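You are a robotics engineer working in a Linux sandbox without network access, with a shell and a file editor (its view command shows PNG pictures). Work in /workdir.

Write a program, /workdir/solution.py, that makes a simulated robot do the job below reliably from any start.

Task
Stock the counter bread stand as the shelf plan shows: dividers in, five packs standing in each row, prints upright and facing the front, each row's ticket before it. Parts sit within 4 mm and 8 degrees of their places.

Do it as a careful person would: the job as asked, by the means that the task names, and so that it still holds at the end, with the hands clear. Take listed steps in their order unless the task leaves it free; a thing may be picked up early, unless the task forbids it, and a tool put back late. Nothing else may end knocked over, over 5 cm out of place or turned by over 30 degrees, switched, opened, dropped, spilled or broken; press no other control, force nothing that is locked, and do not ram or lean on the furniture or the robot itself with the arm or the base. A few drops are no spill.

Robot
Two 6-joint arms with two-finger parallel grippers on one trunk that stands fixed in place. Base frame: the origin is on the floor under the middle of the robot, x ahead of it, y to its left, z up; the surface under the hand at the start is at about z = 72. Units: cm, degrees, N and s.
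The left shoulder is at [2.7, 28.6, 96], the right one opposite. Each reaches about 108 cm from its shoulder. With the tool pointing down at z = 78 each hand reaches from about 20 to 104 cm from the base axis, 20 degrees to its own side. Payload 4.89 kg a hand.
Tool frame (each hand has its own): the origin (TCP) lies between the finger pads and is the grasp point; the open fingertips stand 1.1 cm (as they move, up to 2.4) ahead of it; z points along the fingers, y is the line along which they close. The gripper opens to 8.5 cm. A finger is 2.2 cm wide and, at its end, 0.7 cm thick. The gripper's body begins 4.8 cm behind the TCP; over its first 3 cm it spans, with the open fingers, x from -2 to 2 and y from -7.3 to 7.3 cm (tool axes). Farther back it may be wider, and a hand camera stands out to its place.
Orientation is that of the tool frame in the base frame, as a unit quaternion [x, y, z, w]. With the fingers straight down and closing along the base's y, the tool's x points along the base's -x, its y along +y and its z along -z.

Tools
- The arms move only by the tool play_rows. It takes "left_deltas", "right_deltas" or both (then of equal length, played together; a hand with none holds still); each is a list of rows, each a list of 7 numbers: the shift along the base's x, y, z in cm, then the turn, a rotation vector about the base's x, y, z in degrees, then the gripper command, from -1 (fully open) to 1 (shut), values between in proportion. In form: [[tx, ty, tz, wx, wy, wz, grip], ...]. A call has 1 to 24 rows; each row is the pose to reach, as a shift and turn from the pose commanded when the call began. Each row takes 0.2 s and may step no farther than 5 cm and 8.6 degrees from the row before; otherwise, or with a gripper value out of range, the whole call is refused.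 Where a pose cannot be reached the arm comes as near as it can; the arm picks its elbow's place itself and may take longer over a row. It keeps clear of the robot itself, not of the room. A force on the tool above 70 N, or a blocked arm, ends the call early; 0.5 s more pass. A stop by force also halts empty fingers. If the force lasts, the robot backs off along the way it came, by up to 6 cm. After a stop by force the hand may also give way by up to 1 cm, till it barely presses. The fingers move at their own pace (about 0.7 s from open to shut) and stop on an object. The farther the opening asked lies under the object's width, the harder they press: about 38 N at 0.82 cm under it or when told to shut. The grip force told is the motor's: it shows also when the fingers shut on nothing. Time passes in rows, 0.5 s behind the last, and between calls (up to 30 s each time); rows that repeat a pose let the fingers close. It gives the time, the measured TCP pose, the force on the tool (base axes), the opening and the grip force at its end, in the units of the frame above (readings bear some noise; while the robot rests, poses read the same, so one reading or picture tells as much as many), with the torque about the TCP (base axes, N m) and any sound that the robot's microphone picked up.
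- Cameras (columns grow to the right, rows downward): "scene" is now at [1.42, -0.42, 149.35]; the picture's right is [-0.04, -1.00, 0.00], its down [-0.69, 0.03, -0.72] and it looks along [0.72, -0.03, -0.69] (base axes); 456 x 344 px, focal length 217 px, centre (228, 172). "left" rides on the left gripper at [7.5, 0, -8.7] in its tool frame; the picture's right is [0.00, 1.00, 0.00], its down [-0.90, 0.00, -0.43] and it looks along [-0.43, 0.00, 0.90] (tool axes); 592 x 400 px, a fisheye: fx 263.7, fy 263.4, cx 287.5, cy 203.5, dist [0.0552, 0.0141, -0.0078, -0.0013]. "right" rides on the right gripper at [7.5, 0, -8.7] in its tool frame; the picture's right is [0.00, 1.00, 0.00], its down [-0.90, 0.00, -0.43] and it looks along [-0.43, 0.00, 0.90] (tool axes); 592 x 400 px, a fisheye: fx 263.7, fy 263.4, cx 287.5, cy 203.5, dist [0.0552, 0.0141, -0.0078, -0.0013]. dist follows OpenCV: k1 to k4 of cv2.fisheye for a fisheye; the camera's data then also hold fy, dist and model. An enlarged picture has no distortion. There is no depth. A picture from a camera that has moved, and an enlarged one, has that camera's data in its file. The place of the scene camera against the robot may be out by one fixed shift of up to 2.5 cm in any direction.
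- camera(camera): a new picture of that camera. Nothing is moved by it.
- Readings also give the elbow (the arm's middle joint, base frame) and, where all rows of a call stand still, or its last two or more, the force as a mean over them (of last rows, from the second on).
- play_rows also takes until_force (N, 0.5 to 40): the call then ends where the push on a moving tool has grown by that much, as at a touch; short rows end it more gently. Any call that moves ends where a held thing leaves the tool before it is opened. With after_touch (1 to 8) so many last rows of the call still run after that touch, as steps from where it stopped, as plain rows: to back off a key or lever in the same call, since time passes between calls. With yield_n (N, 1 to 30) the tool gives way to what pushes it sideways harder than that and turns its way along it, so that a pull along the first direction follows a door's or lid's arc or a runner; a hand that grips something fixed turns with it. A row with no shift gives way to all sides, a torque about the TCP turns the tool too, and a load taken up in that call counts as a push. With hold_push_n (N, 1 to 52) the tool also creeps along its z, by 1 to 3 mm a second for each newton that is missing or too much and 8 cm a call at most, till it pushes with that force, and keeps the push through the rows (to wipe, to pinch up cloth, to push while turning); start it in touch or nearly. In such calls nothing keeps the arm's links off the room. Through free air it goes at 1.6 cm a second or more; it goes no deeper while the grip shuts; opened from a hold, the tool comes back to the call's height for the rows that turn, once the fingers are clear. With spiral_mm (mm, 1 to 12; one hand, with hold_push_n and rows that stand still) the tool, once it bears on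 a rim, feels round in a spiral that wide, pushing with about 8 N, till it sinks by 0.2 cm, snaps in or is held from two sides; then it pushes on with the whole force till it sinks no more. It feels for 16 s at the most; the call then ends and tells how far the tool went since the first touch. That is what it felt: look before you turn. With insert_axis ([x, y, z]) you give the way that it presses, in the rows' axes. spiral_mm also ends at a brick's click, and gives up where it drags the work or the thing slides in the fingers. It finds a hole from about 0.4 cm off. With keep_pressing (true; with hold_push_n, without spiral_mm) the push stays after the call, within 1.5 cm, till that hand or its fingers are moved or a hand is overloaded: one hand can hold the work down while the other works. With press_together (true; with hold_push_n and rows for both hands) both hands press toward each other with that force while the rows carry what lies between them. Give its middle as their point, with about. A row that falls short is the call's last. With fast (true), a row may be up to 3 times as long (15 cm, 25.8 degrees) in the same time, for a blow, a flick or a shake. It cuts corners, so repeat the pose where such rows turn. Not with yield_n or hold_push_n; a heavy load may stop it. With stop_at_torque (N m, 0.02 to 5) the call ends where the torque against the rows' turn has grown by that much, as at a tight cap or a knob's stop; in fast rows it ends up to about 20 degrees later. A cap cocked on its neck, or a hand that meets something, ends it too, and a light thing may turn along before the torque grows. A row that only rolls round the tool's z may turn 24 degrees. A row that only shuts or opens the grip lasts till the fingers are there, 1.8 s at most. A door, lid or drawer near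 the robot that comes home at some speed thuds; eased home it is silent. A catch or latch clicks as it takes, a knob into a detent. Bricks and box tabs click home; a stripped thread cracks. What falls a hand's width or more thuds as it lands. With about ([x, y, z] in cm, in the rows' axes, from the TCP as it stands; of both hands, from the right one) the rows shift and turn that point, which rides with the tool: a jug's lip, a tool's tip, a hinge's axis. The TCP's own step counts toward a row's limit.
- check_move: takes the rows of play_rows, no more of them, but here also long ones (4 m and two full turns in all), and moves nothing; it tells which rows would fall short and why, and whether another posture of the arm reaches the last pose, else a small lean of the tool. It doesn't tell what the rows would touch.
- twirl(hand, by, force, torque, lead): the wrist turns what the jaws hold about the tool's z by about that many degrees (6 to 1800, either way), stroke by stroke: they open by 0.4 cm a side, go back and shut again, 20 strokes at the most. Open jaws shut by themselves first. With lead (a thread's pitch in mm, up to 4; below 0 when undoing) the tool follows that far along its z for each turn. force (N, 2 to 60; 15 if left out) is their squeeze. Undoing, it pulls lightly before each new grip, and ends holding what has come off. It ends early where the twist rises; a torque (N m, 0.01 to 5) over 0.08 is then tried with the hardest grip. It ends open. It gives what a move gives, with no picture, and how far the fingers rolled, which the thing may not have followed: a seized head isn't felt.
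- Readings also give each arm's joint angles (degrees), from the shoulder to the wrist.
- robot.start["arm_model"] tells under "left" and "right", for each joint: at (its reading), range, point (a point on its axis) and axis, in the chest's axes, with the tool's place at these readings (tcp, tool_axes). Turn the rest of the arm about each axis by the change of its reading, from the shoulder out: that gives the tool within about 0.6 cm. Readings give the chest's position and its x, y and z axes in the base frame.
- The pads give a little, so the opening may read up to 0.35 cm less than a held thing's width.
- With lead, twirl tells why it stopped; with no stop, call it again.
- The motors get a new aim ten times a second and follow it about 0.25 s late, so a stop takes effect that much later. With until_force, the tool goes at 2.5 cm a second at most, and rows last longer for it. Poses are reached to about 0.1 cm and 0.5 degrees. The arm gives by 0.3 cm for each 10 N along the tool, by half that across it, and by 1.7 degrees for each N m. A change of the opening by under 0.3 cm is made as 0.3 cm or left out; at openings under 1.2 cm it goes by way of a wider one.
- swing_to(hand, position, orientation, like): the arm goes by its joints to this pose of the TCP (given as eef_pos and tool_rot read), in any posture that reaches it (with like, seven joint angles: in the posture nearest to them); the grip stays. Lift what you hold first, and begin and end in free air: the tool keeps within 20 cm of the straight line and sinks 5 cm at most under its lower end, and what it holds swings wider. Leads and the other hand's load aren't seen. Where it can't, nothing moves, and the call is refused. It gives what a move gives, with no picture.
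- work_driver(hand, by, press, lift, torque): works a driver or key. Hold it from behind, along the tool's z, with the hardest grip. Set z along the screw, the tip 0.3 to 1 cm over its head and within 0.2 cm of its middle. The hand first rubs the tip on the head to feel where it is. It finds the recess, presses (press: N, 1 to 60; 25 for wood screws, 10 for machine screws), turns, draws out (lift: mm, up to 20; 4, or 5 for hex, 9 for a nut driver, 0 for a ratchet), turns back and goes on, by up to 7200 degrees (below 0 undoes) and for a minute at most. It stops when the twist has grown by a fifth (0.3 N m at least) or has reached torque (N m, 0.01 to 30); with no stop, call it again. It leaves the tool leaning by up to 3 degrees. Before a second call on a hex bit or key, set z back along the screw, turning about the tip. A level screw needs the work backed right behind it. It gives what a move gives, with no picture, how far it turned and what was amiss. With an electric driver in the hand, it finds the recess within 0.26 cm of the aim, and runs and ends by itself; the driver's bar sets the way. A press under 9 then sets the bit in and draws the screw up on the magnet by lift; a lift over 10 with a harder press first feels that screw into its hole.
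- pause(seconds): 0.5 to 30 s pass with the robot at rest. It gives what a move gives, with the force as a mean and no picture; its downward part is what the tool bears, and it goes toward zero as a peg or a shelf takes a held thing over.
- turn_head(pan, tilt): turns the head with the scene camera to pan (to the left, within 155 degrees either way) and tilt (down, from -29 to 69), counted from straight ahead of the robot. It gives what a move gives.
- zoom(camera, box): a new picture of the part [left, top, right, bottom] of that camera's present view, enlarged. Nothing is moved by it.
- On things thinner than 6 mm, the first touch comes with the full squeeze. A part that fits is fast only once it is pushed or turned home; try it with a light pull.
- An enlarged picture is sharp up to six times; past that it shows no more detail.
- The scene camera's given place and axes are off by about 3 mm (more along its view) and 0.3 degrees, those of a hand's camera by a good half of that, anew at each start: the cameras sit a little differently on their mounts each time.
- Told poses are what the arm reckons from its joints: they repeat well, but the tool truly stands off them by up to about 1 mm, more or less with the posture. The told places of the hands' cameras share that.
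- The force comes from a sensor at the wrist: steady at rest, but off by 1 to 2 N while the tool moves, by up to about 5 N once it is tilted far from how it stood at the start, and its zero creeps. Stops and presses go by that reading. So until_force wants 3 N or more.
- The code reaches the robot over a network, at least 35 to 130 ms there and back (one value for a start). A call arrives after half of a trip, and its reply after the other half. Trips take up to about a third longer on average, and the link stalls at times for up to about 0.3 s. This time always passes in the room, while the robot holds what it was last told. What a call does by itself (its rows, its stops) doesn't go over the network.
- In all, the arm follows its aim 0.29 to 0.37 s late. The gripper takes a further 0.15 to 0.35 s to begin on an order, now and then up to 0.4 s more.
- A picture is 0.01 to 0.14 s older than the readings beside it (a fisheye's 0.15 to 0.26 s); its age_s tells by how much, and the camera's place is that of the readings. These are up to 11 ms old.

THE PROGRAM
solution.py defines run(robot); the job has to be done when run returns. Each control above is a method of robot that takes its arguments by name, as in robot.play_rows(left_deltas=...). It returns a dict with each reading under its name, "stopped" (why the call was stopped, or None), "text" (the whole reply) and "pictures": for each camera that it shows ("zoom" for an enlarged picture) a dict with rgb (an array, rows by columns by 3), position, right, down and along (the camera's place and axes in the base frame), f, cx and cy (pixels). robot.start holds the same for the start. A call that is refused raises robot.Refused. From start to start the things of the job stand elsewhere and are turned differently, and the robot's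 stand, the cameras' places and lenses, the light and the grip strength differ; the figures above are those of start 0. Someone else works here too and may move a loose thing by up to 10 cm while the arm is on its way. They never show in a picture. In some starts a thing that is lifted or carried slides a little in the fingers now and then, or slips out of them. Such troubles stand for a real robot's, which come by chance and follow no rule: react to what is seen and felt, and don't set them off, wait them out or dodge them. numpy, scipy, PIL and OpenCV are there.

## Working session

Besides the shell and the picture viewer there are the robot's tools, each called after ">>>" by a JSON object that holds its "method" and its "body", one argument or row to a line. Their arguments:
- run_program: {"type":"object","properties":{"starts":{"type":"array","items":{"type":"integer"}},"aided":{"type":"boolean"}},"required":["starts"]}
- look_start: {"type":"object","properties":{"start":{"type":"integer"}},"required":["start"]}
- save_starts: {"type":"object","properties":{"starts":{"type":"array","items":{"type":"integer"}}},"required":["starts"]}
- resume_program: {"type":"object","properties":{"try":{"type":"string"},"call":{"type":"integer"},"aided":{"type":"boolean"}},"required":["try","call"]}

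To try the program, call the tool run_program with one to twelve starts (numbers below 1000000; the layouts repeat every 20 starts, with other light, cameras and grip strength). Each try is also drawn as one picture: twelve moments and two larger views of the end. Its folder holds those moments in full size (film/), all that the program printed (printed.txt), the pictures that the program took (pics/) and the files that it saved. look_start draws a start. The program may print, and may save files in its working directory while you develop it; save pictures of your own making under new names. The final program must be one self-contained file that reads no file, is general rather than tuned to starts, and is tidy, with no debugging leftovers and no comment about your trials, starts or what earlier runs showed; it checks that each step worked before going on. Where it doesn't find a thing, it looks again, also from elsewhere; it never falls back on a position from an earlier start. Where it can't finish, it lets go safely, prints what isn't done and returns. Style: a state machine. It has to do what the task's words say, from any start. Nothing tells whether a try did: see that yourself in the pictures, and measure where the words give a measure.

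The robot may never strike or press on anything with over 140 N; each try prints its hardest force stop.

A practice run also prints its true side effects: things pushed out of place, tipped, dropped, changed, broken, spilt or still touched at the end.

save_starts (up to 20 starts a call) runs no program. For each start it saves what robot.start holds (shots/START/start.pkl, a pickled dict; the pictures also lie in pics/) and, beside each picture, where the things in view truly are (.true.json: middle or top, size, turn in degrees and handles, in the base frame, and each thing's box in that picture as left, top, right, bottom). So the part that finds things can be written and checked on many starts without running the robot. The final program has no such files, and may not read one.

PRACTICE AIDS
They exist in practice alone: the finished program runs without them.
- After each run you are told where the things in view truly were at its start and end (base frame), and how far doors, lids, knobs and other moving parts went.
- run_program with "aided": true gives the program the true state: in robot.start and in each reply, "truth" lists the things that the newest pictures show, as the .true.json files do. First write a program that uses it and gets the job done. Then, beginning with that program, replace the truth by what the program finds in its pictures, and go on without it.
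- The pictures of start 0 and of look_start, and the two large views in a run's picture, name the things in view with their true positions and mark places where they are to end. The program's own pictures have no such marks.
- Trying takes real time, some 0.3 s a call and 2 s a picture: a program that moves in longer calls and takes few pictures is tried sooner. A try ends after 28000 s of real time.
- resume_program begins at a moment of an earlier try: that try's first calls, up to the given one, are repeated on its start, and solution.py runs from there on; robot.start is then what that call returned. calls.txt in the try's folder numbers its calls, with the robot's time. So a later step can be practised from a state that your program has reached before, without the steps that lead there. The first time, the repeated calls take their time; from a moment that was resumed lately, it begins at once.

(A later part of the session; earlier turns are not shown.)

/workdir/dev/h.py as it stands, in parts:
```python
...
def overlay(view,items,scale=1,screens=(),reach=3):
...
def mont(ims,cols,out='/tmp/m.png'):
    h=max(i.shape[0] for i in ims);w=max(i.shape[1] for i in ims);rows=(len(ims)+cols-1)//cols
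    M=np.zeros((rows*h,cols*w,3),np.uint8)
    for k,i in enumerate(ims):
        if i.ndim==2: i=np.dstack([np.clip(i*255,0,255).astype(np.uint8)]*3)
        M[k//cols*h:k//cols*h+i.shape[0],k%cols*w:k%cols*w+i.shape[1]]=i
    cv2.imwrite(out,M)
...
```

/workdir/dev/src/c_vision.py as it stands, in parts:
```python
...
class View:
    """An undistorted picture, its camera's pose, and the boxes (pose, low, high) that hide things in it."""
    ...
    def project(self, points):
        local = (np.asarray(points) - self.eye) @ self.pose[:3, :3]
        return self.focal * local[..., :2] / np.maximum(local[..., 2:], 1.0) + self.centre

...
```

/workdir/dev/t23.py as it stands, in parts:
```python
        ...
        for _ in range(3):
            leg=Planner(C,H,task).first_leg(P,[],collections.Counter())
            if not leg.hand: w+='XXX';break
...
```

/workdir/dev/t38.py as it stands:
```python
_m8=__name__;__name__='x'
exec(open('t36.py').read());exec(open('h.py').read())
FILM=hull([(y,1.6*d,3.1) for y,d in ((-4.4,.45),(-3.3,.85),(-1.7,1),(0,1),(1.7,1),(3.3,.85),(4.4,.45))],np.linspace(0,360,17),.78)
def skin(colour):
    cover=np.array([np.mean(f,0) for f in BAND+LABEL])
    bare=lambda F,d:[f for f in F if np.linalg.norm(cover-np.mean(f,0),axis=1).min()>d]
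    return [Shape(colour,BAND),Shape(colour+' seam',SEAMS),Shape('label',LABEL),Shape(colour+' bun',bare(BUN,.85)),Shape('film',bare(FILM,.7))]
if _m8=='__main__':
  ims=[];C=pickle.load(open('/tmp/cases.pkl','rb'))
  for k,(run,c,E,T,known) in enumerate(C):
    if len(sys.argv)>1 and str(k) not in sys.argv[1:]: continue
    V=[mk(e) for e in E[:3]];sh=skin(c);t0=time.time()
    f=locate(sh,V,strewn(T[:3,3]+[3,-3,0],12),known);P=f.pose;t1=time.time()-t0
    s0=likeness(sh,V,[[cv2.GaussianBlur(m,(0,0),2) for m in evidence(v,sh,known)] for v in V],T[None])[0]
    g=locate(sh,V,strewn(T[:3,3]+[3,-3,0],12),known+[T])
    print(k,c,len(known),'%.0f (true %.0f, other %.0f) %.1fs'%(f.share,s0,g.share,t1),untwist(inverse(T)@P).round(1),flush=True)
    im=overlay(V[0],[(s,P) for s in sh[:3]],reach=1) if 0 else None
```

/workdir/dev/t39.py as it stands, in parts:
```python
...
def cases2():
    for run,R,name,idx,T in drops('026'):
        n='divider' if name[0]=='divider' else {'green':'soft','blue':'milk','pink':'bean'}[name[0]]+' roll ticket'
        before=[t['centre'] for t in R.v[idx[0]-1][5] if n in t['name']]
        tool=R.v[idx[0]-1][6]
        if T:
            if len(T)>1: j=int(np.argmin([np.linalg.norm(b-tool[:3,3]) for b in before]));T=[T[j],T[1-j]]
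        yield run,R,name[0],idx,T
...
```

```bash
cd /workdir/dev; cat t39.py t42.py x_drop.py x6.py x7.py; ls /workdir; ls /workdir/tries 2>/dev/null | tail -30
```

```text
_m9=__name__;__name__='x'
exec(open('t38.py').read())
def cases2():
    for run,R,name,idx,T in drops('026'):
        n='divider' if name[0]=='divider' else {'green':'soft','blue':'milk','pink':'bean'}[name[0]]+' roll ticket'
        before=[t['centre'] for t in R.v[idx[0]-1][5] if n in t['name']]
        tool=R.v[idx[0]-1][6]
        if T:
            if len(T)>1: j=int(np.argmin([np.linalg.norm(b-tool[:3,3]) for b in before]));T=[T[j],T[1-j]]
        yield run,R,name[0],idx,T
if _m9=='__main__':
    ims=[]
    for run,R,name,idx,T in cases2():
        V=[R.view(i) for i in idx[:3]];v=V[0]
        c=T[0][0] if T else v.onto(v.centre,75)
        im=overlay(v,[]);s=300 if name=='divider' or not T else 170
        im=cv2.resize(cv2.getRectSubPix(im,(s,s),tuple(map(float,v.project(c)))),(190,190),interpolation=cv2.INTER_AREA)
        cv2.putText(im,f'{len(ims)} t{T[0][2] if T else ""}',(3,14),0,.5,(0,0,255),1);ims.append(im)
    mont([ims[5*a+b] for b in range(5) for a in range(8)],8)
_m2=__name__;__name__='x'
exec(open('t39.py').read())
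xs=np.linspace(-10.85,10.85,15);zs=np.linspace(-2.5,2.5,6)
def ftile(x0,x1,z0,z1): return cuboid((x0,-.15,z0),(x1,.15,z1))[:2]
FACES=[f for a,b in zip(xs[::2],xs[2::2]) for c,d in ((-2.5,-1),(-1,1),(1,2.5)) for f in ftile(a,b,c,d)]
RIM=[ftile(x-.5,x+.5,z-.5,z+.5)[0]*[1,0,1] for x,z in [(x,z) for x in np.linspace(-10.3,10.3,20) for z in(-2.5,2.5)]+[(x,z) for x in(-10.85,10.85) for z in np.linspace(-2,2,10)]]
SK=[Shape('plastic',FACES),Shape('rim',RIM)]
A=float(os.environ.get('A',.012));B=float(os.environ.get('B',2));CC=float(os.environ.get('CC',.2))
def evidence(view,skin,known):
    tones=np.log(view.colour+0.05)@np.array([[1,0,0],[-1,1,1],[0,-1,0]],np.float32)
    grid=np.stack(np.meshgrid(*(np.arange(2,size,4) for size in view.size)),axis=-1)
    shown=view.shows(view.onto(grid,TABLE_Z+3).reshape(-1,3)).reshape(grid.shape[:2]);shown=cv2.resize(shown.astype(np.float32),view.size.tolist())
    white=np.exp(-.5*np.sum(((tones-(0,0,.2))/(.08,.08,.5))**2,2)).astype(np.float32)
    pl=np.log(.2+.8*white)+CC
    e=cv2.morphologyEx(cv2.GaussianBlur(tones[...,2],(0,0),.7),cv2.MORPH_GRADIENT,np.ones((3,3)))/2
    rim=np.clip(e/A,0,B+1)*cv2.dilate(white,np.ones((5,5)))-1
    taken=sum((view.cover(Shape('x',cuboid(-Divider.half,Divider.half)),p) for p in known),np.zeros(shown.shape));most=np.where(cv2.dilate(taken,np.ones((15,15)))>0,0,3.5)
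    return [(shown*np.minimum(m,most)).astype(np.float32) for m in(pl,rim)]
def likeness(skin,views,odds,poses):
    total=np.zeros(len(poses))
    for view,maps in zip(views,odds):
        local=(inverse(view.pose)[:3]@poses).astype(np.float32);sight=-np.einsum("nij,ni->nj",local[...,:3],unit(local[...,3]))
        for shape,image in zip(skin,maps):
            points=local[...,:3]@shape.middles.T.astype(np.float32)+local[...,3:]
            pixels=view.focal*(points[:,:2]/points[:,2:]).transpose(0,2,1)+view.centre
            seen=sight@shape.areas.T if shape.paint!='rim' else .6
            total+=np.sum(sample(image,pixels)*np.maximum(seen,0),axis=1)
    return total/len(views)
if _m2=='__main__':
  ims=[]
  for k,(run,R,name,idx,T) in enumerate(cases2()):
    if name!='divider': continue
    V=[R.view(i) for i in idx[:3]];c=np.array(T[0][0])
    fs=[]
    for j in range(3): fs.append(locate(SK,V,strewn(c+[3,-3,0],12),[f.pose for f in fs]))
    def d(f):
        t=min(T,key=lambda t:np.linalg.norm(f.pose[:3,3]-t[0]));P=f.pose
        return '%.0f %s t%.0f/%d'%(f.share,((P[:3,3]-t[0])@P[:3,:3]).round(1),np.degrees(np.arccos(abs(P[2,2]))),t[2])
    print(k,*map(d,fs),sep=' | ',flush=True)
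    v=V[0];im=cv2.resize(cv2.getRectSubPix(overlay(v,[(Shape('dark',cuboid(-Divider.half,Divider.half)),f.pose) for f in fs[:2]],reach=1),(340,340),tuple(map(float,v.project(c)))),(240,240),interpolation=cv2.INTER_AREA);ims.append(im)
  mont(ims,4)

# ---- DEV: injected drops
_RNG=[None];_PLAN=[None]
def _plan(job):
    if _PLAN[0] is None:
        r=_RNG[0]=np.random.default_rng(int(job.link.robot.start['pictures']['scene']['rgb'].sum())+SEED)
        _PLAN[0]=WHEN(r);_w('   dropplan',_PLAN[0])
    return _PLAN[0]
AT=lambda r,L:r.uniform(1,12) if r.random()<.6 else r.uniform(10,25)
_carry=Job.carry
def _dcarry(self):
    k=20-len(self.todo)
    if k not in _plan(self): return _carry(self)
    _PLAN[0].remove(k);r=_RNG[0];hand=self.hand
    hand.go(shift(z=3)@hand.pose,1)
    def play(poses,opening=None,**o):
        d=np.cumsum([apart(a,b)[0] for a,b in zip([hand.pose]+poses,poses)])
        at=AT(r,d[-1])
        j=min(int(np.searchsorted(d,at)),20);origin=hand.pose;g=[1-2*x/FULL_OPENING for x in(hand.asked,self.leg.grip.width+.9)]
        rows=[[*(p-origin)[:3,3].tolist(),*untwist(p@inverse(origin))[3:].tolist(),g[i>=j]] for i,p in enumerate((poses+poses[-1:]*3)[:j+3])]
        self.link.call('play_rows',**{hand.side+'_deltas':rows});self.link.call('pause',seconds=1);hand.grip(hand.asked);_w('   DROP',at,d[-1]);return 'x'
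    hand.play=lambda *a,**k:(hand.__dict__.pop('play'),play(*a,**k))[1]
    hand.travel(self.lookout())
    return self.lost
Job.carry=_dcarry
SEED=3
WHEN=lambda r:[2,4,7,9,12,13,14]
AT=lambda r,L:r.uniform(7,14)
_tasks=Counter.tasks
Counter.tasks=lambda s:(lambda T:T[:12]+T[17:]+T[12:17])(_tasks(s))
_choose=Job.choose
Job.choose=lambda s:None if len(s.todo)<=5 else _choose(s)

_tasks=Counter.tasks
Counter.tasks=lambda s:_tasks(s)[:2]
Job.inspect=lambda s:None
_call=Link.call
def _lcall(s,c,**k):
    r=_call(s,c,**k)
    if _J[0].state in('enter','perch','feel_wall','feel_sides','insert','back_out','release'):
        S=_truth('stand');S=shift(*S[0][0][:3,3])@turn(z=heading(_J[0].counter.stand)) if S else _J[0].counter.stand
        H=inverse(S)@_J[0].hand.pose@inverse(_J[0].held if _J[0].held is not None else np.eye(4))
        _w('   T',_near(),'hand',H[:3,3],round(heading(H),1),_J[0].hand.force@S[:3,:3],np.array(_J[0].hand.reading('ft_torque'))@S[:3,:3])
    return r
Link.call=_lcall
dev
pics
runs
shots
solution.py
start0
```

```bash
cd /workdir/dev; sed -i 's/first_leg(P,\[\],/first_leg(P,None,/' t23.py; time python t23.py
```

```text
0 r0 r0 r4 r2 r0 r0 r0 r4 r8 l3 l0 l0 l3 l0 l0 l0 l0 r2 r5>r0 r4 2.2s
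1 r1 r0 l3 r8 r4 r2 r0 r2 r8 l0>r0 l3 l1 r8 l3 l1 l0 l0 r2 r13 r4 2.2s
2 r0 r0 l0 r0 r0 r0 r0 l1 l0 l0 l0 l0 l0 l0 l0 l0 l0 r0 r0 r0 2.2s
3 r1 r0 r2>l16 r2>l14 r2>l14 r2>l14 r2>l14 l9 l9 l9 l9 l9 l9 l9 l9 l9 l9 r2>l7 r5>l6 r4 3.0s
4 r0 r0 r14 r14 r16 r0>l10 r0>l10 l0 l0 l2 l4 l9 l2 l2 l4 l9 l9 r0>l0 r2 r0 2.2s
5 r0 r0 r0 r0 r0 r0 r0 r0 r0 r0 l3 l1 r0 l0 l0 l0 l0 r0 r2 r0 1.7s
6 r0 r0 r0 r0 r0 r0 r0 r4 r6 l3 l1 l0 l1 l0 l0 l0 l2 r0 r0 r0 1.7s
7 r0 r0 r0 r0 r0 r0 r0 r0 r2 l1 l0 l0 l0 l0 l0 l0 l0 r0 r0 r0 1.7s
8 r0 r0 l0 r0 r0 r0 r0 l1 l0 l0 l0 l0 l0 l0 l0 l0 l0 r0 r0 r0 1.7s
9 r0 r0 r0 r0 r0 r0 r0 r0 r2 l1 l0 l0 l1 l0 l0 l0 l0 r0 r0 r0 2.0s
10 r0 r0 r0 r0 r0 r0 r0 r0 r0 r2 l1 l0 r0 l0 l0 l0 l0 r0 r0 r0 2.1s
11 r0 r0 r0 r0 r0 r0 r0 r0 l1 l0 l0 l0 l0 l0 l0 l0 l0 r0 r0 r0 2.1s
12 r0 r0 l0 l0 r2 r0 r0 l5 l1 l0 l0 l0 l0 l0 l0 l0 l0 r0 r0 r0 2.0s
13 r0 r0 l0 l0 r0 r0 r0 l1 l0 l0 l0 l0 l0 l0 l0 l0 l0 r0 r0 r0 2.1s
14 r0 r0 l1 r2 r0 r0 r0 l1 l0 l0 l0 l0 l0 l0 l0 l0 l0 r0 r4 r2 2.1s
15 r0 r0 l1 r4 r2 r0 r0 l3 l1 l0 l0 l0 l0 l0 l0 l0 l0 r0 r0 r0 2.1s
16 r0 r0 l1 r4 r0 r0 r0 r4 l3 l1 l0 l0 l0 l0 l0 l0 l0 r0 r0 r0 1.9s
17 r1 r0 l1 l3 r6 r2 r0 r2 r4 l1 l0 l0 l3 l0 l0 l0 l0 r12 r12 r12 1.8s
18 r0 r0 r2 r0 r0 r0 r0 r4 l0>r0 l7 l3 l1 l3 l1 l0 l0 l0 r0 r0 r0 1.8s
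19 r0 r0 r0 r0 r0 r0 r0 r0 r2 l3 l1 l0 l1 l0 l0 l0 l0 r0 r4 r2 2.0s
real	0m41.177s
user	0m40.919s
sys	0m0.077s
```

```bash
cd /workdir/dev; cat t38.py; time python t42.py
```

```text
_m8=__name__;__name__='x'
exec(open('t36.py').read());exec(open('h.py').read())
FILM=hull([(y,1.6*d,3.1) for y,d in ((-4.4,.45),(-3.3,.85),(-1.7,1),(0,1),(1.7,1),(3.3,.85),(4.4,.45))],np.linspace(0,360,17),.78)
def skin(colour):
    cover=np.array([np.mean(f,0) for f in BAND+LABEL])
    bare=lambda F,d:[f for f in F if np.linalg.norm(cover-np.mean(f,0),axis=1).min()>d]
    return [Shape(colour,BAND),Shape(colour+' seam',SEAMS),Shape('label',LABEL),Shape(colour+' bun',bare(BUN,.85)),Shape('film',bare(FILM,.7))]
if _m8=='__main__':
  ims=[];C=pickle.load(open('/tmp/cases.pkl','rb'))
  for k,(run,c,E,T,known) in enumerate(C):
    if len(sys.argv)>1 and str(k) not in sys.argv[1:]: continue
    V=[mk(e) for e in E[:3]];sh=skin(c);t0=time.time()
    f=locate(sh,V,strewn(T[:3,3]+[3,-3,0],12),known);P=f.pose;t1=time.time()-t0
    s0=likeness(sh,V,[[cv2.GaussianBlur(m,(0,0),2) for m in evidence(v,sh,known)] for v in V],T[None])[0]
    g=locate(sh,V,strewn(T[:3,3]+[3,-3,0],12),known+[T])
    print(k,c,len(known),'%.0f (true %.0f, other %.0f) %.1fs'%(f.share,s0,g.share,t1),untwist(inverse(T)@P).round(1),flush=True)
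    im=overlay(V[0],[(s,P) for s in sh[:3]],reach=1) if 0 else NoneTraceback (most recent call last):
  File "/workdir/dev/t42.py", line 35, in <module>
    for j in range(3): fs.append(locate(SK,V,strewn(c+[3,-3,0],12),[f.pose for f in fs]))
                                 ~~~~~~^^^^^^^^^^^^^^^^^^^^^^^^^^^^^^^^^^^^^^^^^^^^^^^^^
  File "/workdir/dev/src/c_vision.py", line 239, in locate
    poses = poses[np.argsort(-rated(poses))]
                              ~~~~~^^^^^^^
  File "/workdir/dev/src/c_vision.py", line 230, in rated
    free = np.all([np.linalg.norm(places - pose[:3, 3], axis=1) > 3 for _, pose in known], axis=0)
                                                                        ^^^^^^^
ValueError: too many values to unpack (expected 2)

real	0m1.753s
user	0m2.576s
sys	0m0.183s
```

View /tmp/m.png

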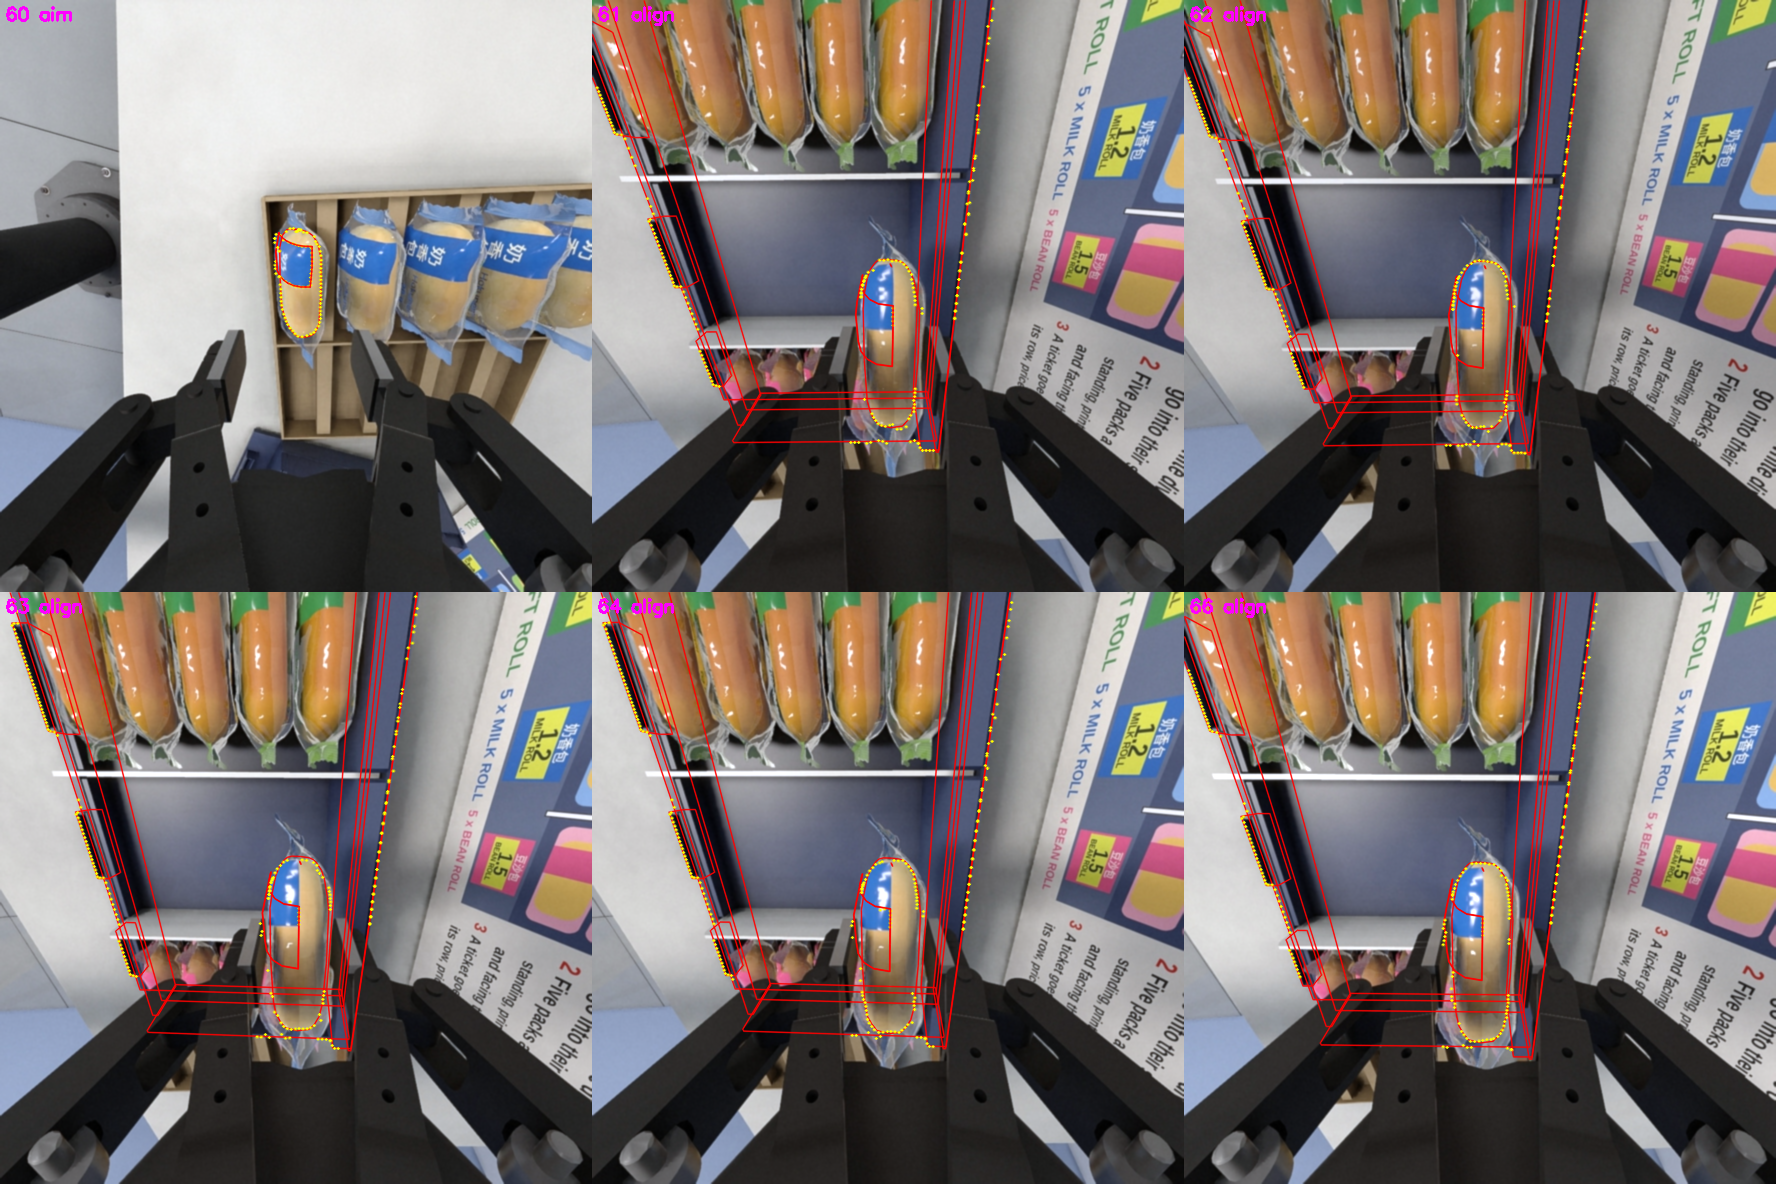

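```bash
cd /workdir/dev; cat > t67.py <<'E'
_m7=__name__;__name__='x'
exec(open('t39.py').read())
def dcases():
    o=[]
    for k,(run,R,name,idx,T) in enumerate(cases2()):
        if name=='divider': o.append((run,[R.v[i] for i in idx[:3]],T))
    return o
def mkv(e):
    _,p,w,c,scr,tr,tool,stand,state=e;p=dict(p,rgb=cv2.imdecode(p['rgb'],1)[:,:,::-1])
    v=View(p,w,c,scr);v.truth={'truth':tr};v.tool=tool;v.stand=stand;v.state=state;return v
if _m7=='__main__':
    C=dcases();pickle.dump(C,open('/tmp/dcases.pkl','wb'));ims=[]
    for run,E,T in C:
        print(run,len(E),T)
        v=mkv(E[0]);ims.append(cv2.getRectSubPix(overlay(v,[]),(340,340),tuple(map(float,v.project(T[0][0])))))
    mont(ims,4)
E
python t67.py
```

```text
026_start12 3 [([72.5, -36.8, 72.4], -97.0, 85, [72.0, 72.8]), ([70.2, -44.8, 75.3], -107.0, 0, [72.8, 77.8])]
026_start12 3 [([81.8, -29.7, 78.1], -6.0, 88, [73.8, 82.3]), ([72.5, -36.8, 72.4], -97.0, 85, [72.0, 72.8])]
026_start14 3 [([78.1, -28.6, 78.2], -25.0, 123, [74.2, 82.1]), ([74.6, -46.0, 75.3], -73.0, 0, [72.8, 77.8])]
026_start14 3 [([75.2, -45.3, 75.3], -71.0, 11, [72.8, 77.8]), ([78.1, -28.6, 78.2], -25.0, 123, [74.2, 82.1])]
026_start2 3 [([71.7, -44.1, 75.3], -78.0, 11, [72.8, 77.8]), ([72.5, -48.0, 75.3], -78.0, 0, [72.8, 77.8])]
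026_start2 3 [([74.2, -47.3, 75.3], -79.0, 11, [72.8, 77.8]), ([71.7, -44.1, 75.3], -79.0, 11, [72.8, 77.8])]
026_start5 3 [([70.0, -37.2, 73.7], 91.0, 128, [72.0, 75.3]), ([67.8, -63.6, 75.3], -97.0, 0, [72.8, 77.8])]
026_start5 3 [([65.6, -54.5, 72.1], 91.0, 90, [72.0, 72.3]), ([70.0, -37.1, 73.7], 91.0, 128, [72.0, 75.3])]
026_start6 3 [([73.5, -54.5, 75.3], -71.0, 0, [72.8, 77.8]), ([74.7, -57.9, 75.3], -71.0, 0, [72.8, 77.8])]
026_start6 3 [([73.3, -47.9, 72.1], -90.0, 90, [72.0, 72.3]), ([74.9, -58.5, 75.3], -71.0, 11, [72.8, 77.8])]
026_start7 3 [([71.4, -56.2, 75.3], -69.0, 0, [72.8, 77.8]), ([68.3, -53.6, 75.3], -70.0, 0, [72.8, 77.8])]
026_start7 3 [([71.6, -49.0, 72.1], 93.0, 90, [72.0, 72.3]), ([71.4, -56.8, 75.3], -73.0, 0, [72.8, 77.8])]
026_start8 3 [([71.6, -45.9, 75.3], -95.0, 0, [72.8, 77.8]), ([72.1, -42.2, 75.3], -95.0, 0, [72.8, 77.8])]
026_start8 3 [([73.3, -42.4, 75.3], -95.0, 0, [72.8, 77.8]), ([71.6, -45.9, 75.3], -95.0, 0, [72.8, 77.8])]
026_start9 3 [([71.0, -34.0, 79.3], -72.0, 89, [79.0, 79.6]), ([63.9, -52.9, 75.3], -100.0, 0, [72.8, 77.8])]
026_start9 3 [([72.1, -41.3, 79.1], -95.0, 88, [78.9, 79.3]), ([71.0, -34.0, 79.3], -43.0, 89, [78.7, 79.9])]
```

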